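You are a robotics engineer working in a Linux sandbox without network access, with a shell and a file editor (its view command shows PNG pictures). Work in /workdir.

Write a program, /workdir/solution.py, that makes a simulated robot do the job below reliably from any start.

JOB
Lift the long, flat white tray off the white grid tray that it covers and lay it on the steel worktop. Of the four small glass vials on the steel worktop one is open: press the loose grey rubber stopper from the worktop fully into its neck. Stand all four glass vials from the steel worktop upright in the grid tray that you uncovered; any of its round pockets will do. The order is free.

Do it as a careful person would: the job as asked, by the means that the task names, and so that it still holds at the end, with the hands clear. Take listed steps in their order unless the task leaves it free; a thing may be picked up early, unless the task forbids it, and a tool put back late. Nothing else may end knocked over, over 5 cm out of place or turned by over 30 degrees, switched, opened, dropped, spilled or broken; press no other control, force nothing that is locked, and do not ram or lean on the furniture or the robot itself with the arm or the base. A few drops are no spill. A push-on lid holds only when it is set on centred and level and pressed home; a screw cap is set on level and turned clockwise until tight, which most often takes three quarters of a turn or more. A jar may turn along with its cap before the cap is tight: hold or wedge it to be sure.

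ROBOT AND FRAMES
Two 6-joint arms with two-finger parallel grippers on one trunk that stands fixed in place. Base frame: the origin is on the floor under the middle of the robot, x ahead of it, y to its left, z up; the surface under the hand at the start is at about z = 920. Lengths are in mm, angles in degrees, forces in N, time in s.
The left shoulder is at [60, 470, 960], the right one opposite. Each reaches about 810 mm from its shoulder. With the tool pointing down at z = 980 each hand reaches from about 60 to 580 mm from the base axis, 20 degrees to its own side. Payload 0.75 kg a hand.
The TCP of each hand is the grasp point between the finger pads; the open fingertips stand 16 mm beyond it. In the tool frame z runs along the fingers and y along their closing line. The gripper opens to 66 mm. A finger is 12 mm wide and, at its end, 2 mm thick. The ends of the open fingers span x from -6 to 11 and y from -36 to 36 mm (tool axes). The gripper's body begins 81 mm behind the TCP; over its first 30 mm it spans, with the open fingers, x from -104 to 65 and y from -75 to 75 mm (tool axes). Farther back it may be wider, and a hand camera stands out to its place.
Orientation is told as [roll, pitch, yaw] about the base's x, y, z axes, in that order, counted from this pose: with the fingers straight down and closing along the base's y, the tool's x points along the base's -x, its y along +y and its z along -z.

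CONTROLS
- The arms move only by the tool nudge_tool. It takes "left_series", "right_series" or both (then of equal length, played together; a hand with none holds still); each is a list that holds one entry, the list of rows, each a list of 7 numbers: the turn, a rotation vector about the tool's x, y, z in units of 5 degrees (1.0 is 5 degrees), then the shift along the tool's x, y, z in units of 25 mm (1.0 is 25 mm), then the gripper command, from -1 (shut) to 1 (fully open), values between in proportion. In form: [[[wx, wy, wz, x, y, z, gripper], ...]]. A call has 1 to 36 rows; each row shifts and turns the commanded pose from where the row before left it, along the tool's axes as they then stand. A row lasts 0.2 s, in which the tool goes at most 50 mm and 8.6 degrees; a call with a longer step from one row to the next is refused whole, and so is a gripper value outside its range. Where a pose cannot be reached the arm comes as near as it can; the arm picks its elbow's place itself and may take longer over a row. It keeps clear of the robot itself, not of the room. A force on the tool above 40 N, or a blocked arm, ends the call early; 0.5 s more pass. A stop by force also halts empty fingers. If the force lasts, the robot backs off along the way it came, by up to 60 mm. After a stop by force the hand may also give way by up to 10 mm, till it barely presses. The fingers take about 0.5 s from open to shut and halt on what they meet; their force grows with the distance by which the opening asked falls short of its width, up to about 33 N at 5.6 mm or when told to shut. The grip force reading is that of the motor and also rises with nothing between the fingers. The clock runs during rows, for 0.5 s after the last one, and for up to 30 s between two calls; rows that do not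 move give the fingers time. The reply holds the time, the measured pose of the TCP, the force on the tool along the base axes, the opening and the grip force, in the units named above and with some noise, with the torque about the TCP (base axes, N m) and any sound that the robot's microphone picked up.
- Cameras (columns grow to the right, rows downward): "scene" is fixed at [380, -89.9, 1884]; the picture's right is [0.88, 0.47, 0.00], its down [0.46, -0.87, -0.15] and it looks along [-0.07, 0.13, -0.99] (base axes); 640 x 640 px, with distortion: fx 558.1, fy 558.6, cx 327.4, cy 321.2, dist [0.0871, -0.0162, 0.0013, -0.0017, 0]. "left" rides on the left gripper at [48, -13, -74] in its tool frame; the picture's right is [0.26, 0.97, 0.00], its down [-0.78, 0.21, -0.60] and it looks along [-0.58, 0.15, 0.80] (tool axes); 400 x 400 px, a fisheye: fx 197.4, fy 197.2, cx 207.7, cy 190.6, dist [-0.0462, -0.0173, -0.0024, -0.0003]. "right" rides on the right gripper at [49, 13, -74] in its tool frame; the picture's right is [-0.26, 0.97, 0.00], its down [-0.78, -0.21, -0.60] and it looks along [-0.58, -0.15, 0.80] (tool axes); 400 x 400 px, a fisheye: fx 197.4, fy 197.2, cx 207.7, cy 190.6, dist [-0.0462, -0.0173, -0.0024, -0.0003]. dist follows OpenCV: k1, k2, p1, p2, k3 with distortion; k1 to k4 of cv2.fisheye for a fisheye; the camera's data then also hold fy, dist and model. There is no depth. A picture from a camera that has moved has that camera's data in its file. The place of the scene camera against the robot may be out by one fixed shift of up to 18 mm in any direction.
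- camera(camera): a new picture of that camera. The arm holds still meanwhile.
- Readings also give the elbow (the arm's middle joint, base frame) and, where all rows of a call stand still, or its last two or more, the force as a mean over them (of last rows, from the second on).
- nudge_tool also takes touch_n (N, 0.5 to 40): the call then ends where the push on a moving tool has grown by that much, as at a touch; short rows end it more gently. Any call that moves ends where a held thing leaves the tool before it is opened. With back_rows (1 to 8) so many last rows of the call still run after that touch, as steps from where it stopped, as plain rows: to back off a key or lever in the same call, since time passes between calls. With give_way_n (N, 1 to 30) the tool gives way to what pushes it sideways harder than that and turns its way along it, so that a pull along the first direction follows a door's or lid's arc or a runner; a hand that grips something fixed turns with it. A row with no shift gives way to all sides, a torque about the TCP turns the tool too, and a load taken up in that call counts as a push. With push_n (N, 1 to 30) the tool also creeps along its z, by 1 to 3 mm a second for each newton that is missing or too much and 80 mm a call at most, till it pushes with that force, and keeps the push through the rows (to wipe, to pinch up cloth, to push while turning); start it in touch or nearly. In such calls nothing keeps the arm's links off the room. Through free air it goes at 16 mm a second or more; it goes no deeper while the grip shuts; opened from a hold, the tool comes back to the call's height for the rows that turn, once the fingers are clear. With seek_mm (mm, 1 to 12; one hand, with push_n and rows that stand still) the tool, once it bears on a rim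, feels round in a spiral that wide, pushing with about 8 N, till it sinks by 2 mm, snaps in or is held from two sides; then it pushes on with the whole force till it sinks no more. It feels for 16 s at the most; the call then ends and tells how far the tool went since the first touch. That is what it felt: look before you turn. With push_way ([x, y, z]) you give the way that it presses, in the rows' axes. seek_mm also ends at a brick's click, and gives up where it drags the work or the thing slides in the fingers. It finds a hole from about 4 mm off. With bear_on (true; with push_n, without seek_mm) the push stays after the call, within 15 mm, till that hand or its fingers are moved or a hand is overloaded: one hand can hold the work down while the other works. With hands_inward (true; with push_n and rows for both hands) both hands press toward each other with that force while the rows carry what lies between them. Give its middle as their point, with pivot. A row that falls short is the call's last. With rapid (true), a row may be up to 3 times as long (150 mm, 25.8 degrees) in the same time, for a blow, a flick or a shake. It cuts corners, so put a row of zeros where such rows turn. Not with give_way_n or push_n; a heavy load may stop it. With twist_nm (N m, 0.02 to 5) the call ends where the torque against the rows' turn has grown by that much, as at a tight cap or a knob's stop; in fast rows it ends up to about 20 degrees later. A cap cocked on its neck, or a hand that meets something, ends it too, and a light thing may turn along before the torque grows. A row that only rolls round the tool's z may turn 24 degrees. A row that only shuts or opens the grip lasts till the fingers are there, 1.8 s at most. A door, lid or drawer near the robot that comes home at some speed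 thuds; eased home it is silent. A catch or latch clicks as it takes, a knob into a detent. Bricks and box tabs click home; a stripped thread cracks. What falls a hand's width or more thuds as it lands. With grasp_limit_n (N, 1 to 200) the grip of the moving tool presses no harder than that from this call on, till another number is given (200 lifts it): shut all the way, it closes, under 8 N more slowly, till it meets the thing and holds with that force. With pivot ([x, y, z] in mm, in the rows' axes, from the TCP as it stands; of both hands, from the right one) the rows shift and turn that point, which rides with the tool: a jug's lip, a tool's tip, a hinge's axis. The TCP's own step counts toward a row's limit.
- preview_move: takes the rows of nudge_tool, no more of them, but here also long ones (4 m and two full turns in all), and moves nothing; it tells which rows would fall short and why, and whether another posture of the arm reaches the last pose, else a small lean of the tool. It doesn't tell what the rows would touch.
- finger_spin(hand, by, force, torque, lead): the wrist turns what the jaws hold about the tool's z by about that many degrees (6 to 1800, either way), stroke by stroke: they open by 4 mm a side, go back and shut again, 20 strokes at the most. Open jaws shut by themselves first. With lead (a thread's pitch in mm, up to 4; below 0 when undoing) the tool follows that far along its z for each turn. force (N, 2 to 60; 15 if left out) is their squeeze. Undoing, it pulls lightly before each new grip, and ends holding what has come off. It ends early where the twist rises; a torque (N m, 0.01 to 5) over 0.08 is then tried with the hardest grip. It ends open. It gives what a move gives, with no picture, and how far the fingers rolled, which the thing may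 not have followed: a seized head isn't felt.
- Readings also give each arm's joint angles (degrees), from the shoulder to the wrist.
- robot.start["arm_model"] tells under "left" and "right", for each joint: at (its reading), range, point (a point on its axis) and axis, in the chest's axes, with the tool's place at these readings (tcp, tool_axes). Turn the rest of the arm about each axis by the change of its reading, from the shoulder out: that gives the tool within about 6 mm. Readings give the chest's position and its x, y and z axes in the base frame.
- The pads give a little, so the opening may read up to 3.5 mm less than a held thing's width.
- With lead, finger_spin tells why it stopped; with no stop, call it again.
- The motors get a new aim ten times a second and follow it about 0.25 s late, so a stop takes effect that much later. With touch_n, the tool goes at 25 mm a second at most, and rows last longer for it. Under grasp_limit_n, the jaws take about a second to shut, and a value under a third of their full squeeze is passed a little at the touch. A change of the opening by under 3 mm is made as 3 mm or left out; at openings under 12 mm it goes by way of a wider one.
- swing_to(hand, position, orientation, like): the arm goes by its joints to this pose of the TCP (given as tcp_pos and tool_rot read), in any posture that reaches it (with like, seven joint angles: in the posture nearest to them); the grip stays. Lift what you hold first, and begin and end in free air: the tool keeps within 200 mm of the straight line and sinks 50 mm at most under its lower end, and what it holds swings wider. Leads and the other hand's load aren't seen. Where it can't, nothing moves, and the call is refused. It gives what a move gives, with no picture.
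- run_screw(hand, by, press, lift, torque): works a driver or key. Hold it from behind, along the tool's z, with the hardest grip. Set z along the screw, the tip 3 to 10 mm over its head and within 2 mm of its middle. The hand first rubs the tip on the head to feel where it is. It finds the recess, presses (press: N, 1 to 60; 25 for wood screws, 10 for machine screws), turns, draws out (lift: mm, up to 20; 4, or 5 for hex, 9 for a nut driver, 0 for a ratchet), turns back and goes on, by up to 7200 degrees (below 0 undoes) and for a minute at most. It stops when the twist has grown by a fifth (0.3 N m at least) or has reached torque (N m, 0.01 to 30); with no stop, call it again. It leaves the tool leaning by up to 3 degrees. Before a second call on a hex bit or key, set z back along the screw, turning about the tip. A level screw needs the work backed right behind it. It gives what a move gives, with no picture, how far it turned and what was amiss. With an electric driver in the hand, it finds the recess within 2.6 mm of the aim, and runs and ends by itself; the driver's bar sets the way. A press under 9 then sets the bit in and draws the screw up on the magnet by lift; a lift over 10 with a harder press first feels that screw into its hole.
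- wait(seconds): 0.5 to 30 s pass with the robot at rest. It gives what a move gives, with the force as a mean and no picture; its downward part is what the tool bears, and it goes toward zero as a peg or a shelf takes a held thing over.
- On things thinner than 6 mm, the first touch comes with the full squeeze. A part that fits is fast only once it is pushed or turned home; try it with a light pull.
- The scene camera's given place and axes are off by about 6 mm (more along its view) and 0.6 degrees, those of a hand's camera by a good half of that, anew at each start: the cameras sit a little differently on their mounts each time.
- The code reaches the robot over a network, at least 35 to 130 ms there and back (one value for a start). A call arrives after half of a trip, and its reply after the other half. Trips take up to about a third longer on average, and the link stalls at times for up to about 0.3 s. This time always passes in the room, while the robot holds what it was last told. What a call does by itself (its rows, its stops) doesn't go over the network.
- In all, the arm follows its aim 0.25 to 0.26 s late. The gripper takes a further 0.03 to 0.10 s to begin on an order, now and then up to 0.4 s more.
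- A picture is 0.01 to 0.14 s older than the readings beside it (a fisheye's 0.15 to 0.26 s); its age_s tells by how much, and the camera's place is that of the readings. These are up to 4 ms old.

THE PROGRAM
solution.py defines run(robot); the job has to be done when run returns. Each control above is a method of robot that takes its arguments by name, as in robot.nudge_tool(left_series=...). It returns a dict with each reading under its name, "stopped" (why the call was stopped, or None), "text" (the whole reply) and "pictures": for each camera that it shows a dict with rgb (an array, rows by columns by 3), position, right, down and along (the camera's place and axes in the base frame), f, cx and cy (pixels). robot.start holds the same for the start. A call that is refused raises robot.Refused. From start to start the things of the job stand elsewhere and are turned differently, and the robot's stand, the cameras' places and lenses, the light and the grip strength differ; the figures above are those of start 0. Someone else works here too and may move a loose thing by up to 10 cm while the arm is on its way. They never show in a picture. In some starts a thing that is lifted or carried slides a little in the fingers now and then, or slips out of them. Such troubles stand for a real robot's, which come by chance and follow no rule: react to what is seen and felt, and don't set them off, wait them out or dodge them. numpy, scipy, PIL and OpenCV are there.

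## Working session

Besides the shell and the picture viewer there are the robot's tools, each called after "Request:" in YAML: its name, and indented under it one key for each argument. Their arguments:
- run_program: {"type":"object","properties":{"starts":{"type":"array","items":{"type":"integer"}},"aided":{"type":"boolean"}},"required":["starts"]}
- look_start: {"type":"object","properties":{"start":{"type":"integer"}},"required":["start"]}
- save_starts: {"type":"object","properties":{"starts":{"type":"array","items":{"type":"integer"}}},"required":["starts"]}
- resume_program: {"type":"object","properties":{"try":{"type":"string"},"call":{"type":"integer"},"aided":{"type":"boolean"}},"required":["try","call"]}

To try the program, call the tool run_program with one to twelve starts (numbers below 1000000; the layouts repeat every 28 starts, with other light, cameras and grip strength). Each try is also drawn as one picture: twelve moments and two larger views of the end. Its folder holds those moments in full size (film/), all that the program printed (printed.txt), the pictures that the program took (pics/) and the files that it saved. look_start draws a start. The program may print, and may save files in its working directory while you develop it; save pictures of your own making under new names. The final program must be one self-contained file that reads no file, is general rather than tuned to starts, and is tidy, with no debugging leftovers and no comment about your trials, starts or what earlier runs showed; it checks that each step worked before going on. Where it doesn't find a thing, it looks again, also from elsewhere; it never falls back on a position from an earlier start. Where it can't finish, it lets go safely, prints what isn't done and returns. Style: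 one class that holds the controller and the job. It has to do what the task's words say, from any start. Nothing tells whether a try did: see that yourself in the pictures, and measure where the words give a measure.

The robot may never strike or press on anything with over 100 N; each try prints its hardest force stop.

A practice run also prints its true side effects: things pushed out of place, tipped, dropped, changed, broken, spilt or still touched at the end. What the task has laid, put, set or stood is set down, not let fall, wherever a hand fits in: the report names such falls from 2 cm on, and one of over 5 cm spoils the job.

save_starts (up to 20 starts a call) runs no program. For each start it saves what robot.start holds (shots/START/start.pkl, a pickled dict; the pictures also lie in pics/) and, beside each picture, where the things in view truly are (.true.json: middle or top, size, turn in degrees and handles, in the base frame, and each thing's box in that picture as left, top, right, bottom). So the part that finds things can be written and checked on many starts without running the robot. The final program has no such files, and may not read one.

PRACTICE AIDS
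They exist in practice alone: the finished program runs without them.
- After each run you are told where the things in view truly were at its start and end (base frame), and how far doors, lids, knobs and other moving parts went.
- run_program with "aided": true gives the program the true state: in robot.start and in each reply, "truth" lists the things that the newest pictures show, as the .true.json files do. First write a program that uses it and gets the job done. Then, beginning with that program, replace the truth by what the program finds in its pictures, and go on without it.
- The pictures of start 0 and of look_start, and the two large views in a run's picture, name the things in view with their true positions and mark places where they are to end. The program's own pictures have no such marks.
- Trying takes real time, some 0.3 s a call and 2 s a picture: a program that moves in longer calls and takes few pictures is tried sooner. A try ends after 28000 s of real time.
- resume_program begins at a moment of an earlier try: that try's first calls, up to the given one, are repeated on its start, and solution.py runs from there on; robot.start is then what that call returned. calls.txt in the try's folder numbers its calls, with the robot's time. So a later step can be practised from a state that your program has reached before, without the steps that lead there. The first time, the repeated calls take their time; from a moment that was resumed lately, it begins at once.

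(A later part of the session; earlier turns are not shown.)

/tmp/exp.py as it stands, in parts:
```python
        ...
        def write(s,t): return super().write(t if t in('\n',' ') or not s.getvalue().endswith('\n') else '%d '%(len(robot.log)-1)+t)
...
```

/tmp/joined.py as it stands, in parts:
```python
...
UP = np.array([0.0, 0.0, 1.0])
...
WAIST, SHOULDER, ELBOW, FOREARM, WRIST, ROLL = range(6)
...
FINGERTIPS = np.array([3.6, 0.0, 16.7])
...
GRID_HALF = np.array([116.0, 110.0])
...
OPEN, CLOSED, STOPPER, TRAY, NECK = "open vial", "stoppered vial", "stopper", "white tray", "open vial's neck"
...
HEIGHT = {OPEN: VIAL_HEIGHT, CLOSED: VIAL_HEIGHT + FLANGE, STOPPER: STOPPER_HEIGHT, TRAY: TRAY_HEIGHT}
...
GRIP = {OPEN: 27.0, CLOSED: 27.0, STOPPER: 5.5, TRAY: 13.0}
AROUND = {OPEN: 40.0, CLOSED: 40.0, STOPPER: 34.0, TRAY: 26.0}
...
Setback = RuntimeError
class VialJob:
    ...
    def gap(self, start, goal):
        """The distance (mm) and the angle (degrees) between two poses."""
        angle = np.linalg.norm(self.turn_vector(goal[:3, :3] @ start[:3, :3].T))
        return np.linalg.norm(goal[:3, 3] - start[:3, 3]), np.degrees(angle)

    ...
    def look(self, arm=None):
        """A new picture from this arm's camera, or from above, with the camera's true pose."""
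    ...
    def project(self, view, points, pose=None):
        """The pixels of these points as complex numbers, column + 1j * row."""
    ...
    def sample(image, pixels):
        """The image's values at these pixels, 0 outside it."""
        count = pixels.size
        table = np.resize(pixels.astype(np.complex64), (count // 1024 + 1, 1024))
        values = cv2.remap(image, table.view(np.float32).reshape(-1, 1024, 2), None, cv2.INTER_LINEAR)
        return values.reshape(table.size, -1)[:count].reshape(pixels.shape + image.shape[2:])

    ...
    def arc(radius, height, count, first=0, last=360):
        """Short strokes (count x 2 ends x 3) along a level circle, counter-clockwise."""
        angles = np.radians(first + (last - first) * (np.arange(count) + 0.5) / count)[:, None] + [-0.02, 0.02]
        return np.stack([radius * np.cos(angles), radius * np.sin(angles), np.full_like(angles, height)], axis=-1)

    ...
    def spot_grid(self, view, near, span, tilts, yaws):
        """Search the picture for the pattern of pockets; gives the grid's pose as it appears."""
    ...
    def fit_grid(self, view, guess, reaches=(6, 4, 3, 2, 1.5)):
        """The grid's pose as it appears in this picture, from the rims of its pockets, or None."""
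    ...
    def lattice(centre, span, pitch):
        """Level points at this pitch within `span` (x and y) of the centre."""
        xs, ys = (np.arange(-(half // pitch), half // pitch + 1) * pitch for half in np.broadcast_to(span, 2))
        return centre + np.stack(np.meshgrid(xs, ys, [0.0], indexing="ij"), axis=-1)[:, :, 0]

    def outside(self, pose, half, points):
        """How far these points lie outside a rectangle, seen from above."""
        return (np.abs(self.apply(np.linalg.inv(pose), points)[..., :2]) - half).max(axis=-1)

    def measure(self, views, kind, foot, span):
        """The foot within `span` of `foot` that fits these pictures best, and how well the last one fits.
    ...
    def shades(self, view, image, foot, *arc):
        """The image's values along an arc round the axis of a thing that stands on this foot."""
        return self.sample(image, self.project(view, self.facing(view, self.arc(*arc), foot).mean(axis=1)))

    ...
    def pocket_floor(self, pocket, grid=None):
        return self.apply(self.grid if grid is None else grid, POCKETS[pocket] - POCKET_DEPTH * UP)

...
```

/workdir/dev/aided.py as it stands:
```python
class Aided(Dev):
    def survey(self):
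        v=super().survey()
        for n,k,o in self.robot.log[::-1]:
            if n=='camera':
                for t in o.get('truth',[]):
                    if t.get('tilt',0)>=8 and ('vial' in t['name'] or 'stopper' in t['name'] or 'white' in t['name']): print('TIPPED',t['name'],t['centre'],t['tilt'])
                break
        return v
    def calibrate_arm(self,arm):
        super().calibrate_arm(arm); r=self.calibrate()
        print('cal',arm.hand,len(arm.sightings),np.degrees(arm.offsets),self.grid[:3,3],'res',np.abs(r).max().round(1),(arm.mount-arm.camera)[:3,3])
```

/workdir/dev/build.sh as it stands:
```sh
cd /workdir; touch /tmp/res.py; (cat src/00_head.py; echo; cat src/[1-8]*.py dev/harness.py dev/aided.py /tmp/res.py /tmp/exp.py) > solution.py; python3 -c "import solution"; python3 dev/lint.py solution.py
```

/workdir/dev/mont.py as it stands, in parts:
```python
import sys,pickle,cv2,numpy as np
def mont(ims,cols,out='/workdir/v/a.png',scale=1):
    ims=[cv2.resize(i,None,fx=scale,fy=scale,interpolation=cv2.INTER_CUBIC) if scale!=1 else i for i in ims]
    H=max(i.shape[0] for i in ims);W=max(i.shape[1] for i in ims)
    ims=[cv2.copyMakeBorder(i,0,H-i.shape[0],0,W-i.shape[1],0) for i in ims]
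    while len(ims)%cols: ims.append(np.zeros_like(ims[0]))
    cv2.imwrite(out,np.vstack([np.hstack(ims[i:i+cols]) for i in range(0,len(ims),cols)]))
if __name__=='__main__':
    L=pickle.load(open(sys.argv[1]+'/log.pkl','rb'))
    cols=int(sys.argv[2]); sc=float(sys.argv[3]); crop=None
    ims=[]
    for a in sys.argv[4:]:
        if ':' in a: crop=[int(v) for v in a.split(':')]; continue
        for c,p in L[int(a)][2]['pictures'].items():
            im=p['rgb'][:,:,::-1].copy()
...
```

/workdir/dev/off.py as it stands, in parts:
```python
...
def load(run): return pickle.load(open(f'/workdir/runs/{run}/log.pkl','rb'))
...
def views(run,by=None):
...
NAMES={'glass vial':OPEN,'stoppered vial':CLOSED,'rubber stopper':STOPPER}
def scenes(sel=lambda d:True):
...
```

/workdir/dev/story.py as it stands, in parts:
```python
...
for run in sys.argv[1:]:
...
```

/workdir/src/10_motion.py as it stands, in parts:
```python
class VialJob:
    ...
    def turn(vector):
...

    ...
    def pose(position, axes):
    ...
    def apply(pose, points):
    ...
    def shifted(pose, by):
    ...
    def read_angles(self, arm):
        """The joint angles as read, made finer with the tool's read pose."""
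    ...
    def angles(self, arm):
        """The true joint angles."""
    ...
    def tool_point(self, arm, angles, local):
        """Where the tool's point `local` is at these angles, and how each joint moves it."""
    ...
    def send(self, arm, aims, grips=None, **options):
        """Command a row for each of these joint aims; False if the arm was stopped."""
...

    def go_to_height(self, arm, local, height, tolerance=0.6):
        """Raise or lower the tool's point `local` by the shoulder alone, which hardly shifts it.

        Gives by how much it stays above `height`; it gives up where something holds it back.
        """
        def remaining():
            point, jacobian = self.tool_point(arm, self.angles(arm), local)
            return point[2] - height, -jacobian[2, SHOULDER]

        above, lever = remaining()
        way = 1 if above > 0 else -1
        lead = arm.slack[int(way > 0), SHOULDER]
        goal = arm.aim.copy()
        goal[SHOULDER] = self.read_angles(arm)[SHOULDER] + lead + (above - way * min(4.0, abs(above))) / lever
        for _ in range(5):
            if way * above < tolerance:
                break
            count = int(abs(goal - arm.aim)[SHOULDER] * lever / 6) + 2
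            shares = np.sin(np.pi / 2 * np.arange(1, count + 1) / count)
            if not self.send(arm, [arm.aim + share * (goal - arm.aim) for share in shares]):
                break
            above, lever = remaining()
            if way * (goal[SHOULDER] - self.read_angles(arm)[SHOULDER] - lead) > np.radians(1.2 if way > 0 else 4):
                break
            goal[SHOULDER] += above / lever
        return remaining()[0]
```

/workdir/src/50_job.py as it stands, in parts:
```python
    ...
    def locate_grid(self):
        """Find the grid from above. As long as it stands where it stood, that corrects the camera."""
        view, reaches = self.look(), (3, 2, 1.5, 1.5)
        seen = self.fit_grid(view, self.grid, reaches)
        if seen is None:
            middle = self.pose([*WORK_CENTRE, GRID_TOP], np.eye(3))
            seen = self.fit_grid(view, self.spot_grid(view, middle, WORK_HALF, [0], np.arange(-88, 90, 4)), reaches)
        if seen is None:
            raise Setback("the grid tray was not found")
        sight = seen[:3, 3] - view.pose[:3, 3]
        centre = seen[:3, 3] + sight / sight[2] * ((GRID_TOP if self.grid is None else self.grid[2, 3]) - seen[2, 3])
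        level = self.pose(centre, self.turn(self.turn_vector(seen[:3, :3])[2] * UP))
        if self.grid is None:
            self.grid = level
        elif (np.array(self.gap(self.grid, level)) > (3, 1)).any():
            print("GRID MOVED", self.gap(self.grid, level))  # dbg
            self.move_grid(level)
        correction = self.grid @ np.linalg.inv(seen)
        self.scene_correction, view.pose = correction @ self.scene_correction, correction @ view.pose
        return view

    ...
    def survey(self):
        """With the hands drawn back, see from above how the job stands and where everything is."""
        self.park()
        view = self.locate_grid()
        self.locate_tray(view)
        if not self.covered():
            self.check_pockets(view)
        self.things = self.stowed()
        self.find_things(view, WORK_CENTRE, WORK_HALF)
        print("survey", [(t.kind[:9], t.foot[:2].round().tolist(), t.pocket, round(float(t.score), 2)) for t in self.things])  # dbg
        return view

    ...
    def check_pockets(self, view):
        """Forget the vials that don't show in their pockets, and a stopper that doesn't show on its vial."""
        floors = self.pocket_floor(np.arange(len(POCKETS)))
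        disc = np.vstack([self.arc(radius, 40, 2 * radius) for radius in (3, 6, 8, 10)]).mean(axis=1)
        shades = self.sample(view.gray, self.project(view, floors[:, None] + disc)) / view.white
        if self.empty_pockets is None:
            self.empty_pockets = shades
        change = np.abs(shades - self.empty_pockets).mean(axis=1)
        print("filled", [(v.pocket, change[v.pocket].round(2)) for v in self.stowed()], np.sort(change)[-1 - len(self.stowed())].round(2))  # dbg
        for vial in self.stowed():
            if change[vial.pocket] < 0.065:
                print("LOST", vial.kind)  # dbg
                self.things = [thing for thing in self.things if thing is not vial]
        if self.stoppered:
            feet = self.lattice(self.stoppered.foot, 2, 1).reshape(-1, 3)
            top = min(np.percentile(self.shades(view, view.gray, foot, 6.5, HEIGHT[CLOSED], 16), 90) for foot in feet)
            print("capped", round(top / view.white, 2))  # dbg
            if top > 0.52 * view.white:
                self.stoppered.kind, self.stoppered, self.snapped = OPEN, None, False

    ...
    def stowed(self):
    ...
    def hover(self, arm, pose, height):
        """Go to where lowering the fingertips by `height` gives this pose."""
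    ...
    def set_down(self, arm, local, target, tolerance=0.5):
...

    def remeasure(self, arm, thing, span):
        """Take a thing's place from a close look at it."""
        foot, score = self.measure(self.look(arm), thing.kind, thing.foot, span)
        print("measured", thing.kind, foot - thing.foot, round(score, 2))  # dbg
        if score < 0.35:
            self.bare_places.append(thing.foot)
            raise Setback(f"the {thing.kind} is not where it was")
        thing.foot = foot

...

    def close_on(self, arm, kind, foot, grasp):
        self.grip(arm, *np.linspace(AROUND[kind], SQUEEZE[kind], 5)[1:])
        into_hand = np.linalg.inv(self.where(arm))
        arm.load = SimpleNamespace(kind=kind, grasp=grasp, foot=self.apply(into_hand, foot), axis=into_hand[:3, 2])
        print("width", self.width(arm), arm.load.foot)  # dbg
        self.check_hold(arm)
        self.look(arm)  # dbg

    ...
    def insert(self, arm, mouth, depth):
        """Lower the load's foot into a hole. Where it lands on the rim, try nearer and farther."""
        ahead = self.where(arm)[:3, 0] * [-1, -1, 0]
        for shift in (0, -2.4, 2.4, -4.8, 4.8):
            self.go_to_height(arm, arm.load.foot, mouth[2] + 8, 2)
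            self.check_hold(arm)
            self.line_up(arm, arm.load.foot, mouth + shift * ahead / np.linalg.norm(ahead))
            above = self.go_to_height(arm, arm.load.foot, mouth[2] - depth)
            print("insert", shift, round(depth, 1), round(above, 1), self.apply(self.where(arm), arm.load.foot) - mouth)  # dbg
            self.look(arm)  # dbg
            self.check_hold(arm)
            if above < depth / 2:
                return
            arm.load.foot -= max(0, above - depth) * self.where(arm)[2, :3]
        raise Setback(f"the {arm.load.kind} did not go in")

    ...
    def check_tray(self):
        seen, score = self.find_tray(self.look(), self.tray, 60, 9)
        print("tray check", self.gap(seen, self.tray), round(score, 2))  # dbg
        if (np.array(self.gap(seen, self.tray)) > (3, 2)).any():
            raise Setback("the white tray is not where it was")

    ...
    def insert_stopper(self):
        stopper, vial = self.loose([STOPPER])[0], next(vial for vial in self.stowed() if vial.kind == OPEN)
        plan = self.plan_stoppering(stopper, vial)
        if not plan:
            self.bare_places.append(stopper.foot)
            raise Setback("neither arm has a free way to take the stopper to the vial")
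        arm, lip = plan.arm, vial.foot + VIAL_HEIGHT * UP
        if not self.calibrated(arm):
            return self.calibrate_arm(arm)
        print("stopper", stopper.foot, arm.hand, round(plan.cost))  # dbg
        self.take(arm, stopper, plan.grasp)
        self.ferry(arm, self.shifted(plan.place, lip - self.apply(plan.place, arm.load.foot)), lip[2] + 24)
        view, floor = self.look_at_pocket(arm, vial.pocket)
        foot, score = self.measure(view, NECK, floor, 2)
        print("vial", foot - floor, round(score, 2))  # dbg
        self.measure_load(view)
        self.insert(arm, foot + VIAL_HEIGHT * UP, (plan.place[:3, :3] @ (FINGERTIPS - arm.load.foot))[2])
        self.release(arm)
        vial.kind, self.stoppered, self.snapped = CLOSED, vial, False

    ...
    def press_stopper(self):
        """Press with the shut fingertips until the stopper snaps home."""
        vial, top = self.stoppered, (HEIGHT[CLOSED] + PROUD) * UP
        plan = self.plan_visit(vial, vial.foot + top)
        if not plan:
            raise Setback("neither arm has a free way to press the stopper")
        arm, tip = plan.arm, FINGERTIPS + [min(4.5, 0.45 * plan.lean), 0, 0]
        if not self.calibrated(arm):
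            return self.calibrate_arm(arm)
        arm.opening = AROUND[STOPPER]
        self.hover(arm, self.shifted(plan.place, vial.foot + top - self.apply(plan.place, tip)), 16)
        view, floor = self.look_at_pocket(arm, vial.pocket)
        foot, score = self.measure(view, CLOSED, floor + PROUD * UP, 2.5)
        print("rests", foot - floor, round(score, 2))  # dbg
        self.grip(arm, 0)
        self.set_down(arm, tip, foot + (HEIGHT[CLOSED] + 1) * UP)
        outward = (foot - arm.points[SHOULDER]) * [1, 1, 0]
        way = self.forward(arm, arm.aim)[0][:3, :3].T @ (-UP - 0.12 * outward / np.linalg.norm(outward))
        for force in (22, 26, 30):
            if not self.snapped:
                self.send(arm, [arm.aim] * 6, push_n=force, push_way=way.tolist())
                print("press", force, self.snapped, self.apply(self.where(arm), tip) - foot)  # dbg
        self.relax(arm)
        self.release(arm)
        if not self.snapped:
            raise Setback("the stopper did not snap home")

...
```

```bash
cd /workdir && python3 - <<'E'
p='src/10_motion.py'; s=open(p).read()
a=s.index('    def go_to_height(')
s=s[:a]+'''    def go_to_height(self, arm, local, height, tolerance=0.6, wary=9.0):
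        """Raise or lower the tool's point `local` by the shoulder alone, which hardly shifts it.

        The last `wary` mm of a way down go in small steps and end at a light touch.
        Gives by how much the point stays above `height`.
        """
        def remaining():
            point, jacobian = self.tool_point(arm, self.angles(arm), local)
            return point[2] - height, -jacobian[2, SHOULDER]

        above, lever = remaining()
        down, goal = above > 0, arm.aim.copy()
        lead = arm.slack[int(down), SHOULDER]
        step, free_lag = max(0, above - wary) if down else above, lead * lever + 7
        goal[SHOULDER] = self.read_angles(arm)[SHOULDER] + lead
        for _ in range(20 if down else 4):
            if (above if down else -above) < tolerance:
                break
            goal[SHOULDER] += step / lever
            count = int(abs(goal - arm.aim)[SHOULDER] * lever / 6) + 2
            shares = np.sin(np.pi / 2 * np.arange(1, count + 1) / count)
            if not self.send(arm, [arm.aim + share * (goal - arm.aim) for share in shares]):
                break
            before, (above, lever) = above, remaining()
            lag = (goal - self.read_angles(arm))[SHOULDER] * lever
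            if 1 < step <= 2.5 and before - above > 0.75 * step:
                free_lag = lag
            if down and lag > free_lag + 4:
                break
            step = min(2.5, above)
        return remaining()[0]
'''
open(p,'w').write(s)
p='src/50_job.py'; s=open(p).read()
a=s.index('    def remeasure('); b=s.index('    def close_on(')
s=s[:a]+'''    def remeasure(self, arm, thing, views, span):
        """Take a thing's place from one more close look at it."""
        views.append(self.look(arm))
        foot, score = self.measure(views, thing.kind, np.r_[thing.foot[:2], self.worktop], span)
        print("measured", thing.kind, foot - thing.foot, round(score, 2))  # dbg
        if score < 0.42:
            self.bare_places.append(thing.foot)
            raise Setback(f"the {thing.kind} is not where it was")
        thing.foot = foot

    def take(self, arm, thing, grasp):
        """Grip a vial or the stopper; the fingers go by close looks at it."""
        arm.opening, planned, views = AROUND[thing.kind], thing.foot, []
        for above, span in ((45, 12), (14, 4)):
            self.hover(arm, self.shifted(grasp, thing.foot - planned), HEIGHT[thing.kind] - GRIP[thing.kind] + above)
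            self.remeasure(arm, thing, views, span)
        grasp = self.shifted(grasp, thing.foot - planned)
        if self.set_down(arm, FINGERTIPS, self.apply(grasp, FINGERTIPS)) > 3:
            raise Setback(f"the fingers did not get round the {thing.kind}")
        self.remeasure(arm, thing, views, 2.4)
        self.close_on(arm, thing.kind, thing.foot, grasp)
        arm.load.foot[1] = 0

'''+s[b:]
s=s.replace("above = self.go_to_height(arm, arm.load.foot, mouth[2] - depth)","above = self.go_to_height(arm, arm.load.foot, mouth[2] - depth, wary=20)")
s=s.replace("self.measure(view, NECK","self.measure([view], NECK").replace("self.measure(view, CLOSED","self.measure([view], CLOSED")
open(p,'w').write(s)
E
cat > dev/ds_add.py <<'E'
exec(open('/workdir/dev/off.py').read())
out=pickle.load(open('/tmp/scenes.pkl','rb'))
for run in sys.argv[1:]:
    if any(d['run'].startswith(run+':') for d in out): continue
    for i,J,v,o in views(run,['locate_grid']):
        if 'truth' not in o: break
        T=[t for t in o['truth'] if 'centre' in t]; G=[t for t in T if t['name']=='side grid tray'][0]
        if not any('white' in t['name'] for t in T): continue
        M=J.pose(np.array(G['centre'])+[0,0,14],J.turn(np.radians(G['yaw']+90)*UP))
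        g=J.fit_grid(v,J.spot_grid(v,M,(40,40),[0],np.arange(-4,5,2)),(2,1.5,1.5))
        if g is None: print('nofit',run,i); continue
        out.append(dict(run=f'{run}:{i}',pic=v.picture,corr=M@np.linalg.inv(g)@J.scene_correction,grid=M,T=T,parked=True))
pickle.dump(out,open('/tmp/scenes.pkl','wb')); print(len(out))
E
python3 dev/ds_add.py 026_start8 026_start14 026_start5
cat > dev/t_fill.py <<'E'
exec(open('/workdir/dev/off.py').read())
out={}; ims=[]; ref={}
for n,(d,J,v) in enumerate(scenes(lambda d:d['parked'])):
    if J.outside(J.grid,GRID_HALF,J.tray[:3,3])<0: continue
    fl=np.array([J.pocket_floor(p) for p in range(30)])
    lab=['empty']*30
    for t in d['T']:
        if t['name'] in NAMES and t['foot_top_z'][0]>926:
            D=np.linalg.norm(fl[:,:2]-t['centre'][:2],axis=1); p=D.argmin()
            if t.get('tilt',0)>20: lab[p]='tipped'
            elif D[p]>10 or lab[p]=='tipped': continue
            elif NAMES[t['name']]==STOPPER: lab[p]=CLOSED
            elif lab[p]!=CLOSED: lab[p]=NAMES[t['name']]
    disc=np.vstack([J.arc(r,40,2*r) for r in (3,6,8,10,12)]).mean(1)
    P=np.log(J.sample(v.gray,J.project(v,fl[:,None]+disc))/v.white)
    key=d['run'].split(':')[0]
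    if key not in ref: ref[key]=P; continue
    D=P-ref[key]; E=np.abs(D).mean(1); E2=np.percentile(np.abs(D),75,axis=1); E3=np.median(np.abs(D),axis=1)
    for p in range(30):
        near=min([np.linalg.norm(fl[p]-fl[q]) for q in range(30) if q!=p and lab[q]!='empty'],default=99)<50
        if 'tipped' in lab and lab[p]=='empty': continue
        feet=J.lattice(fl[p],2,1).reshape(-1,3)
        top=min(np.percentile(J.shades(v,v.gray,f,6.5,51,16),90) for f in feet)/v.white if lab[p]!='empty' or p%9==0 else np.nan
        out.setdefault(lab[p]+('_near' if near and lab[p]=='empty' else ''),[]).append((E[p],E2[p],E3[p],top))
for k,R in out.items(): print(k.ljust(15),len(R),*np.nanpercentile(R,[0,50,99,100],axis=0).T)
E
python3 dev/t_fill.py
```

```text
175
open vial       48 [ 0.16  0.19  0.24  0.24] [ 0.24  0.29  0.34  0.35] [ 0.12  0.16  0.22  0.22] [ 0.47  0.71  0.79  0.8 ]
empty_near      510 [ 0.    0.02  0.08  0.09] [ 0.01  0.02  0.1   0.12] [ 0.    0.01  0.08  0.08] [ 0.52  0.64  0.95  0.95]
empty           1430 [ 0.    0.01  0.05  0.06] [ 0.    0.01  0.06  0.09] [ 0.    0.01  0.03  0.04] [ 0.48  0.66  0.97  0.97]
stoppered vial  121 [ 0.15  0.28  0.43  0.46] [ 0.22  0.43  0.75  0.8 ] [ 0.11  0.26  0.4   0.4 ] [ 0.32  0.37  0.45  0.45]
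tipped          3 [ 0.19  0.19  0.19  0.19] [ 0.21  0.22  0.22  0.22] [ 0.15  0.16  0.16  0.16] [ 0.57  0.57  0.58  0.58]
```

```bash
cd /workdir && python3 - <<'E'
p='src/50_job.py'; s=open(p).read()
s=s.replace("for radius in (3, 6, 8, 10)]).mean(axis=1)","for radius in (3, 6, 8, 10, 12)]).mean(axis=1)")
s=s.replace("shades = self.sample(view.gray, self.project(view, floors[:, None] + disc)) / view.white","shades = np.log((self.sample(view.gray, self.project(view, floors[:, None] + disc)) + 1) / view.white)")
s=s.replace("change = np.abs(shades - self.empty_pockets).mean(axis=1)","change = np.percentile(np.abs(shades - self.empty_pockets), 75, axis=1)")
s=s.replace("< 0.065","< 0.14").replace("0.52 * view.white","0.5 * view.white")
s=s.replace('''print("filled", [(v.pocket, change[v.pocket].round(2)) for v in self.stowed()]''','''print("filled", np.array([change[v.pocket] for v in self.stowed()])''')
s=s.replace('''print("survey", [(t.kind[:9], t.foot[:2].round().tolist(), t.pocket, round(float(t.score), 2)) for t in self.things])''','''print("survey", *[f"{t.kind[:9]} {t.foot[0]:.0f},{t.foot[1]:.0f} {t.score:.2f};" for t in self.things if t.pocket is None])''')
s=s.replace('''print("tray check", self.gap(seen, self.tray)''','''print("tray check", np.array(self.gap(seen, self.tray))''').replace('''print("GRID MOVED", self.gap(self.grid, level))''','''print("GRID MOVED", np.array(self.gap(self.grid, level)))''')
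open(p,'w').write(s)
E
sh dev/build.sh
```

```text
(no output)
```

Request:
run_program:
  starts: [8,0,2,4,6,7]
  aided: true

```text
start 8: the program ran to its end; ended at 420 s after 191 calls; force stops 0; side effects: none; picture: runs/027_start8/film.png
truly, at the start (base frame, mm): flat white tray middle [430.0, 150.0, 957.0], turned -90.0 degrees; steel worktop top [426.0, 297.0, 920.0], turned -90.0 degrees; glass vial middle [449.0, -41.0, 944.0], turned 58.0 degrees; side grid tray middle [430.0, 150.0, 934.0], turned -90.0 degrees; stoppered vial middle [530.0, 350.0, 944.0], turned -90.0 degrees; stoppered vial middle [520.0, -50.0, 944.0], turned -90.0 degrees; stoppered vial middle [360.0, -150.0, 944.0], turned -90.0 degrees; rubber stopper middle [360.0, -150.0, 966.0], turned -90.0 degrees; rubber stopper middle [330.0, -50.0, 925.0], turned -90.0 degrees; rubber stopper middle [530.0, 350.0, 966.0], turned -90.0 degrees; rubber stopper middle [520.0, -50.0, 966.0], turned -90.0 degrees; lane stop peg middle [670.0, 455.0, 928.0], slid to 0.0 (shut 0.0, open 25.0)
truly, at the end (base frame, mm): flat white tray middle [414.0, 367.0, 946.0], turned -91.0 degrees; steel worktop top [426.0, 297.0, 920.0], turned -90.0 degrees; glass vial middle [449.0, -41.0, 944.0], turned 58.0 degrees; side grid tray middle [430.0, 150.0, 934.0], turned -90.0 degrees; stoppered vial middle [530.0, 350.0, 944.0], turned -90.0 degrees; stoppered vial middle [520.0, -50.0, 944.0], turned -90.0 degrees; stoppered vial middle [360.0, -150.0, 944.0], turned -90.0 degrees; rubber stopper middle [360.0, -150.0, 966.0], turned -90.0 degrees; rubber stopper middle [330.0, -50.0, 925.0], turned -90.0 degrees; steel dish middle [330.0, -510.0, 929.0], turned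 -90.0 degrees; rubber stopper middle [530.0, 350.0, 966.0], turned -90.0 degrees
truly, parts that move: lane stop peg slides from 0 (shut) to 25 (open) mm: 0 at the start, 0 to 0 on the way, 0 at the end
53 STOPPED 53 stopped in row 17 (left hand): the held thing left the tool; the commanded pose is now the measu
54 Setback: the arm was stopped on its way
59 TIPPED flat white tray [397.0, 306.0, 951.0] 8
63 Setback: the white tray is not where it was
81 Setback: the white tray is not in the fingers
101 Setback: the white tray is not in the fingers
121 Setback: the white tray is not in the fingers
142 Setback: the white tray is not in the fingers
163 Setback: the white tray is not in the fingers
184 Setback: the white tray is not in the fingers
191 Not done: the white tray is not laid on the worktop
191 Not done: only 0 of the four vials stand in the grid
191 Not done: the stopper is not pressed home

start 0: the program ran to its end; ended at 556 s after 329 calls; force stops 0; side effects: none; picture: runs/027_start0/film.png
truly, at the start (base frame, mm): flat white tray middle [430.0, 50.0, 957.0], turned -90.0 degrees; steel worktop top [427.0, 197.0, 920.0], turned -90.0 degrees; glass vial middle [328.0, -199.0, 944.0], turned 172.0 degrees; side grid tray middle [430.0, 50.0, 934.0], turned -90.0 degrees; stoppered vial middle [530.0, 250.0, 944.0], turned -90.0 degrees; stoppered vial middle [520.0, -150.0, 944.0], turned -90.0 degrees; stoppered vial middle [360.0, -250.0, 944.0], turned -90.0 degrees; rubber stopper middle [330.0, -150.0, 925.0], turned -90.0 degrees; rubber stopper middle [360.0, -250.0, 966.0], turned -90.0 degrees; rubber stopper middle [520.0, -150.0, 966.0], turned -90.0 degrees; rubber stopper middle [530.0, 250.0, 966.0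], turned -90.0 degrees
truly, at the end (base frame, mm): flat white tray middle [357.0, 470.0, 929.0], turned -90.0 degrees; steel worktop top [427.0, 197.0, 920.0], turned -90.0 degrees; glass vial middle [357.0, -31.0, 956.0], turned -162.0 degrees; side grid tray middle [430.0, 50.0, 934.0], turned -90.0 degrees; stoppered vial middle [466.0, 131.0, 956.0], turned -105.0 degrees; stoppered vial middle [429.0, -32.0, 956.0], turned -74.0 degrees; stoppered vial middle [503.0, -32.0, 956.0], turned -82.0 degrees; rubber stopper middle [357.0, -31.0, 978.0], turned -77.0 degrees; rubber stopper middle [466.0, 131.0, 978.0], turned -105.0 degrees; rubber stopper middle [429.0, -32.0, 978.0], turned -74.0 degrees; rubber stopper middle [503.0, -32.0, 978.0], turned -82.0 degrees
truly, parts that move: lane stop peg slides from 0 (shut) to 25 (open) mm: 0 at the start, 0 to 0 on the way, 0 at the end; main switch turns from 0 (shut) to 60 (open) degrees: 60 at the start, 60 to 60 on the way, 60 at the end

start 2: the program ran to its end; ended at 587 s after 346 calls; force stops 1, the hardest at 40 N; side effects: none; picture: runs/027_start2/film.png
truly, at the start (base frame, mm): flat white tray middle [430.0, 50.0, 957.0], turned -90.0 degrees; steel worktop top [427.0, 197.0, 920.0], turned -90.0 degrees; glass vial middle [551.0, -247.0, 944.0], turned -180.0 degrees; side grid tray middle [430.0, 50.0, 934.0], turned -90.0 degrees; stoppered vial middle [530.0, 250.0, 944.0], turned -90.0 degrees; stoppered vial middle [520.0, -150.0, 944.0], turned -90.0 degrees; stoppered vial middle [360.0, -250.0, 944.0], turned -90.0 degrees; rubber stopper middle [360.0, -250.0, 966.0], turned -90.0 degrees; rubber stopper middle [330.0, -150.0, 925.0], turned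 -90.0 degrees; rubber stopper middle [520.0, -150.0, 966.0], turned -90.0 degrees; rubber stopper middle [530.0, 250.0, 966.0], turned -90.0 degrees
truly, at the end (base frame, mm): flat white tray middle [359.0, 409.0, 929.0], turned -90.0 degrees; steel worktop top [427.0, 197.0, 920.0], turned -90.0 degrees; glass vial middle [358.0, -31.0, 956.0], turned -144.0 degrees; side grid tray middle [430.0, 50.0, 934.0], turned -90.0 degrees; stoppered vial middle [467.0, 130.0, 956.0], turned -106.0 degrees; stoppered vial middle [430.0, -32.0, 956.0], turned -74.0 degrees; stoppered vial middle [503.0, -32.0, 956.0], turned -81.0 degrees; rubber stopper middle [358.0, -31.0, 978.0], turned -81.0 degrees; rubber stopper middle [467.0, 130.0, 978.0], turned -106.0 degrees; rubber stopper middle [430.0, -32.0, 978.0], turned -74.0 degrees; rubber stopper middle [503.0, -32.0, 978.0], turned -81.0 degrees
truly, parts that move: lane stop peg slides from 0 (shut) to 25 (open) mm: 0 at the start, 0 to 0 on the way, 0 at the end; main switch turns from 0 (shut) to 60 (open) degrees: 60 at the start, 60 to 60 on the way, 60 at the end; infeed switch turns from 0 (shut) to 60 (open) degrees: 0 at the start, 0 to 0 on the way, 0 at the end
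339 STOPPED 339 stopped in row 4 (right hand): the force on the tool passed its limit at 40 N (the readings ar

start 4: the program ran to its end; ended at 599 s after 336 calls; force stops 0; side effects: none; picture: runs/027_start4/film.png
truly, at the start (base frame, mm): flat white tray middle [430.0, 50.0, 957.0], turned -90.0 degrees; steel worktop top [426.0, 197.0, 920.0], turned -90.0 degrees; glass vial middle [431.0, -272.0, 944.0], turned 147.0 degrees; side grid tray middle [430.0, 50.0, 934.0], turned -90.0 degrees; stoppered vial middle [530.0, 250.0, 944.0], turned -90.0 degrees; stoppered vial middle [520.0, -150.0, 944.0], turned -90.0 degrees; stoppered vial middle [360.0, -250.0, 944.0], turned -90.0 degrees; rubber stopper middle [360.0, -250.0, 966.0], turned -90.0 degrees; rubber stopper middle [330.0, -150.0, 925.0], turned -90.0 degrees; rubber stopper middle [520.0, -150.0, 966.0], turned -90.0 degrees; rubber stopper middle [530.0, 250.0, 966.0], turned -90.0 degrees
truly, at the end (base frame, mm): flat white tray middle [349.0, 429.0, 929.0], turned -90.0 degrees; steel worktop top [426.0, 197.0, 920.0], turned -90.0 degrees; glass vial middle [358.0, -30.0, 956.0], turned 174.0 degrees; side grid tray middle [430.0, 50.0, 934.0], turned -90.0 degrees; stoppered vial middle [430.0, 131.0, 956.0], turned -109.0 degrees; stoppered vial middle [429.0, -31.0, 956.0], turned -74.0 degrees; stoppered vial middle [503.0, -31.0, 956.0], turned -81.0 degrees; rubber stopper middle [358.0, -30.0, 978.0], turned -79.0 degrees; rubber stopper middle [430.0, 131.0, 978.0], turned -109.0 degrees; rubber stopper middle [429.0, -31.0, 978.0], turned -74.0 degrees; rubber stopper middle [503.0, -31.0, 978.0], turned -81.0 degrees
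truly, parts that move: lane stop peg slides from 0 (shut) to 25 (open) mm: 0 at the start, 0 to 0 on the way, 0 at the end; infeed switch turns from 0 (shut) to 60 (open) degrees: 0 at the start, 0 to 0 on the way, 0 at the end

start 6: the program ran to its end; ended at 573 s after 353 calls; force stops 0; side effects: none; picture: runs/027_start6/film.png
truly, at the start (base frame, mm): flat white tray middle [430.0, 50.0, 957.0], turned -90.0 degrees; steel worktop top [426.0, 197.0, 920.0], turned -90.0 degrees; glass vial middle [367.0, -173.0, 944.0], turned 94.0 degrees; side grid tray middle [430.0, 50.0, 934.0], turned -90.0 degrees; stoppered vial middle [530.0, 250.0, 944.0], turned -90.0 degrees; stoppered vial middle [520.0, -150.0, 944.0], turned -90.0 degrees; stoppered vial middle [360.0, -250.0, 944.0], turned -90.0 degrees; rubber stopper middle [330.0, -150.0, 925.0], turned -90.0 degrees; rubber stopper middle [360.0, -250.0, 966.0], turned -90.0 degrees; rubber stopper middle [520.0, -150.0, 966.0], turned -90.0 degrees; rubber stopper middle [530.0, 250.0, 966.0], turned -90.0 degrees
truly, at the end (base frame, mm): flat white tray middle [358.0, 411.0, 929.0], turned -90.0 degrees; steel worktop top [426.0, 197.0, 920.0], turned -90.0 degrees; glass vial middle [357.0, -29.0, 956.0], turned 106.0 degrees; side grid tray middle [429.0, 51.0, 934.0], turned -90.0 degrees; stoppered vial middle [429.0, 132.0, 956.0], turned -108.0 degrees; stoppered vial middle [429.0, -31.0, 956.0], turned -69.0 degrees; stoppered vial middle [504.0, -30.0, 956.0], turned -68.0 degrees; rubber stopper middle [357.0, -29.0, 978.0], turned -81.0 degrees; rubber stopper middle [429.0, 132.0, 978.0], turned -108.0 degrees; rubber stopper middle [429.0,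 -31.0, 978.0], turned -69.0 degrees; rubber stopper middle [504.0, -30.0, 978.0], turned -68.0 degrees
truly, parts that move: lane stop peg slides from 0 (shut) to 25 (open) mm: 0 at the start, 0 to 0 on the way, 0 at the end; infeed switch turns from 0 (shut) to 60 (open) degrees: 0 at the start, 0 to 0 on the way, 0 at the end; main switch turns from 0 (shut) to 60 (open) degrees: 60 at the start, 60 to 60 on the way, 60 at the end

start 7: the program ran to its end; ended at 237 s after 115 calls; force stops 0; side effects: none; picture: runs/027_start7/film.png
truly, at the start (base frame, mm): flat white tray middle [430.0, 50.0, 957.0], turned -90.0 degrees; steel worktop top [426.0, 197.0, 920.0], turned -90.0 degrees; glass vial middle [546.0, -258.0, 944.0], turned -87.0 degrees; side grid tray middle [430.0, 50.0, 934.0], turned -90.0 degrees; stoppered vial middle [530.0, 250.0, 944.0], turned -90.0 degrees; stoppered vial middle [520.0, -150.0, 944.0], turned -90.0 degrees; stoppered vial middle [360.0, -250.0, 944.0], turned -90.0 degrees; rubber stopper middle [360.0, -250.0, 966.0], turned -90.0 degrees; rubber stopper middle [330.0, -150.0, 925.0], turned -90.0 degrees; rubber stopper middle [520.0, -150.0, 966.0], turned -90.0 degrees; rubber stopper middle [530.0, 250.0, 966.0], turned -90.0 degrees
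truly, at the end (base frame, mm): flat white tray middle [393.0, 256.0, 947.0], turned -90.0 degrees; steel worktop top [426.0, 197.0, 920.0], turned -90.0 degrees; glass vial middle [546.0, -258.0, 944.0], turned -87.0 degrees; side grid tray middle [430.0, 50.0, 934.0], turned -90.0 degrees; stoppered vial middle [530.0, 250.0, 944.0], turned -90.0 degrees; stoppered vial middle [520.0, -150.0, 944.0], turned -90.0 degrees; stoppered vial middle [360.0, -250.0, 944.0], turned -90.0 degrees; rubber stopper middle [360.0, -250.0, 966.0], turned -90.0 degrees; rubber stopper middle [330.0, -150.0, 925.0], turned -90.0 degrees; rubber stopper middle [520.0, -150.0, 966.0], turned -90.0 degrees; rubber stopper middle [530.0, 250.0, 966.0], turned -90.0 degrees
truly, parts that move: lane stop peg slides from 0 (shut) to 25 (open) mm: 0 at the start, 0 to 0 on the way, 0 at the end
52 STOPPED 52 stopped in row 19 (left hand): the held thing left the tool; the commanded pose is now the measu
53 Setback: the arm was stopped on its way
59 Setback: the white tray was not found
64 Setback: the white tray is not where it was
72 Setback: the white tray is not where it was
86 Setback: the white tray is not where it was
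94 Setback: the white tray is not where it was
102 Setback: the white tray is not where it was
110 Setback: the white tray is not where it was
115 Not done: the white tray is not laid on the worktop
115 Not done: only 0 of the four vials stand in the grid
115 Not done: the stopper is not pressed home
```

```bash
cd /workdir && for r in 027_start8 027_start7; do sed -n 1,22p runs/$r/out.txt | cut -c1-170; python3 dev/story.py $r | cut -c1-200 | head -14; done; python3 - <<'E'
import pickle
for r in ('027_start8','027_start7','027_start0','027_start2','027_start4','027_start6','026_start8'):
    L=pickle.load(open(f'/workdir/runs/{r}/log.pkl','rb'))
    print(r,[(i,o['left_gripper_width'],round(o['left_gripper_force']),round(o['left_tcp_pos'][2])) for i,(n,k,o) in enumerate(L) if 40<i<66 and n=='nudge_tool' and o['left_gripper_width']<20])
    print('    ',[(i,t['centre'][2],t['tilt']) for i,(n,k,o) in enumerate(L) if 44<i<68 and n=='camera' for t in o['truth'] if 'white' in t['name']])
E
```

```text
7 tray [ 441.99  149.69  948.  ] 0.78 12
7 survey stoppered 542,350 0.85; stoppered 532,-50 0.85; stoppered 373,-149 0.82; open vial 460,-39 0.77; stopper 342,-50 0.82;
32 cal left 4 [ 0.   -0.08  0.02  1.22 -1.73 -0.57] [ 432.74  146.46  948.13] res 0.7 [-0.44 -1.01 -0.68]
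35 tray [ 432.74  146.46  948.13] 0.78 12
35 survey stoppered 536,345 0.86; stoppered 519,-54 0.84; stoppered 359,-151 0.83; open vial 448,-43 0.79; stopper 330,-51 0.83;
38 tray check [ 0.  0.] 0.63
46 tray check [ 0.  0.] 0.64
47 width 10.2 [  2.32  40.87  33.99]
53 STOPPED 53 stopped in row 17 (left hand): the held thing left the tool; the commanded pose is now the measured one
54 Setback: the arm was stopped on its way
59 tray [ 400.24  263.96  948.13] 0.48 21
59 survey stoppered 536,346 0.85; stoppered 519,-55 0.85; open vial 447,-43 0.83; stoppered 358,-152 0.82; stopper 329,-52 0.83;
59 TIPPED flat white tray [397.0, 306.0, 951.0] 8
63 tray check [ 61.87   1.5 ] 0.43
63 Setback: the white tray is not where it was
69 tray [ 419.44  350.66  948.13] 0.72 28
69 survey stoppered 536,345 0.86; stoppered 519,-55 0.85; open vial 447,-43 0.84; stoppered 358,-152 0.82; stopper 329,-52 0.82;
73 tray check [ 0.  0.] 0.59
80 tray check [ 0.8  0. ] 0.57
81 width 0.0 [  3.97 -40.05  34.29]
81 Setback: the white tray is not in the fingers
== 027_start8
0 None flat whit ([430.0, 150.0, 957.0], -90.0, 0)
0 None side grid ([430.0, 150.0, 934.0], -90.0, 0)
49 ['uncover_grid', 'close_on'] flat whit ([428.0, 150.0, 957.0], -90.0, 0)
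52 ['step', 'uncover_grid'] flat whit ([427.0, 151.0, 992.0], -90.0, 1)
53 nudge_tool ['stopped in row 17 (left hand): the held thing left the tool; the commanded pose is now the measured one'] stopped in row 17 (left hand): the held thing left the tool; the commanded pos
55 ['experiment', 'work'] flat whit ([397.0, 306.0, 951.0], -93.0, 8)
63 ['uncover_grid', 'check_tray'] flat whit ([414.0, 367.0, 946.0], -91.0, 6)

7 tray [ 434.88   47.89  948.  ] 0.84 12
7 survey stoppered 362,-253 0.89; stoppered 524,-154 0.86; stoppered 536,246 0.83; open vial 549,-264 0.76; stopper 333,-151 0.79;
32 cal left 5 [ 0.    0.19 -0.04 -2.43  1.04 -4.89] [ 431.52   57.33  947.7 ] res 0.8 [-0.94 -0.29  1.48]
35 tray [ 431.52   57.33  947.7 ] 0.84 12
35 survey stoppered 363,-244 0.89; stoppered 523,-143 0.86; stoppered 530,257 0.83; open vial 550,-253 0.77; stopper 332,-143 0.80;
38 tray check [ 0.  0.] 0.7
45 tray check [ 0.  0.] 0.7
46 width 10.4 [  3.65  41.42  32.51]
52 STOPPED 52 stopped in row 19 (left hand): the held thing left the tool; the commanded pose is now the measured one
53 Setback: the arm was stopped on its way
59 tray [ 394.02  164.83  947.7 ] 0.34 26
59 Setback: the white tray was not found
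61 tray [ 393.22  264.03  947.7 ] 0.64 26
61 survey stoppered 363,-245 0.89; stoppered 523,-144 0.86; stoppered 530,257 0.83; open vial 550,-254 0.78; stopper 332,-143 0.79;
64 tray check [ 7.5  0. ] 0.55
64 Setback: the white tray is not where it was
69 tray [ 393.22  263.23  947.7 ] 0.64 26
69 survey stoppered 363,-245 0.89; stoppered 523,-144 0.86; stoppered 530,257 0.83; open vial 550,-254 0.81; stopper 332,-143 0.78;
72 tray check [ 6.7  0. ] 0.56
72 Setback: the white tray is not where it was
77 tray [ 393.22  263.23  947.7 ] 0.64 26
== 027_start7
0 None flat whit ([430.0, 50.0, 957.0], -90.0, 0)
0 None side grid ([430.0, 50.0, 934.0], -90.0, 0)
48 ['uncover_grid', 'close_on'] flat whit ([428.0, 50.0, 957.0], -90.0, 0)
51 ['step', 'uncover_grid'] flat whit ([427.0, 51.0, 967.0], -90.0, 1)
52 nudge_tool ['stopped in row 19 (left hand): the held thing left the tool; the commanded pose is now the measured one'] stopped in row 19 (left hand): the held thing left the tool; the commanded pos
54 ['experiment', 'work'] flat whit ([393.0, 256.0, 947.0], -90.0, 6)
027_start8 [(47, 10.2, 31, 977), (50, 10.2, 31, 1013), (53, 0.7, 0, 1020)]
     [(46, 957.0, 0), (49, 957.0, 0), (52, 992.0, 1), (55, 951.0, 8), (59, 951.0, 8), (63, 946.0, 6), (64, 946.0, 6)]
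027_start7 [(46, 10.4, 31, 977), (49, 10.4, 31, 988), (52, 0.0, 26, 994)]
     [(45, 957.0, 0), (48, 957.0, 0), (51, 967.0, 1), (54, 947.0, 6), (59, 947.0, 6), (60, 947.0, 6), (61, 947.0, 6), (64, 947.0, 6), (65, 947.0, 6)]
027_start0 [(46, 10.3, 31, 976), (49, 10.3, 30, 986), (52, 10.1, 30, 994), (53, 10.1, 30, 994), (56, 10.1, 30, 954), (59, 10.1, 30, 954), (60, 10.1, 30, 952), (61, 10.1, 30, 950)]
     [(45, 957.0, 0), (48, 957.0, 0), (51, 966.0, 0), (55, 975.0, 3), (58, 936.0, 2), (63, 931.0, 2)]
027_start2 [(45, 10.1, 30, 979), (48, 10.1, 31, 991), (51, 10.1, 30, 997), (54, 10.1, 30, 957), (57, 10.1, 30, 957), (58, 10.1, 31, 954), (59, 10.1, 30, 954), (60, 10.1, 30, 951)]
     [(47, 957.0, 0), (50, 968.0, 1), (53, 975.0, 2), (56, 936.0, 2), (62, 929.0, 0), (67, 929.0, 0)]
027_start4 [(46, 10.6, 29, 974), (49, 10.6, 29, 984), (52, 10.2, 28, 992), (55, 10.2, 28, 952), (58, 10.2, 28, 952), (59, 10.2, 28, 950), (60, 10.2, 28, 948)]
     [(45, 957.0, 0), (48, 957.0, 0), (51, 967.0, 0), (54, 978.0, 2), (57, 936.0, 2), (62, 931.0, 1), (67, 929.0, 0)]
027_start6 [(45, 10.5, 28, 977), (48, 10.5, 28, 989), (51, 10.2, 27, 994), (54, 10.2, 27, 954), (57, 10.2, 27, 954), (58, 10.2, 27, 952), (59, 10.2, 27, 951), (60, 10.2, 27, 949)]
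     [(47, 957.0, 0), (50, 969.0, 0), (53, 976.0, 3), (56, 938.0, 3), (62, 931.0, 2), (67, 929.0, 0)]
026_start8 [(44, 10.5, 30, 976), (47, 10.5, 30, 1011), (50, 10.5, 31, 1017), (53, 10.5, 30, 953), (56, 10.5, 30, 951), (57, 10.5, 31, 949), (58, 10.5, 30, 949)]
     [(46, 957.0, 0), (49, 991.0, 1), (52, 998.0, 0), (55, 934.0, 0), (60, 930.0, 0), (65, 929.0, 0)]
```

```bash
cd /workdir && python3 - <<'E'
import pickle
for r in ('027_start8','027_start7'):
    L=pickle.load(open(f'/workdir/runs/{r}/log.pkl','rb'))
    print([(i,k['camera']) for i,(n,k,o) in enumerate(L) if 40<i<66 and n=='camera'])
E
python3 dev/mont.py runs/027_start8 3 1.0 49 52 59 ; cp v/a.png v/b.png;  python3 dev/mont.py runs/027_start7 3 1.0 48 51 59; python3 -c "
import cv2,numpy as np
a,b=cv2.imread('v/b.png'),cv2.imread('v/a.png'); cv2.imwrite('v/a.png',np.vstack([a,b]))"
```

```text
[(46, 'scene'), (49, 'left'), (52, 'left'), (55, 'scene'), (59, 'scene'), (63, 'scene'), (64, 'scene')]
[(45, 'scene'), (48, 'left'), (51, 'left'), (54, 'scene'), (59, 'scene'), (60, 'scene'), (61, 'scene'), (64, 'scene'), (65, 'scene')]
```

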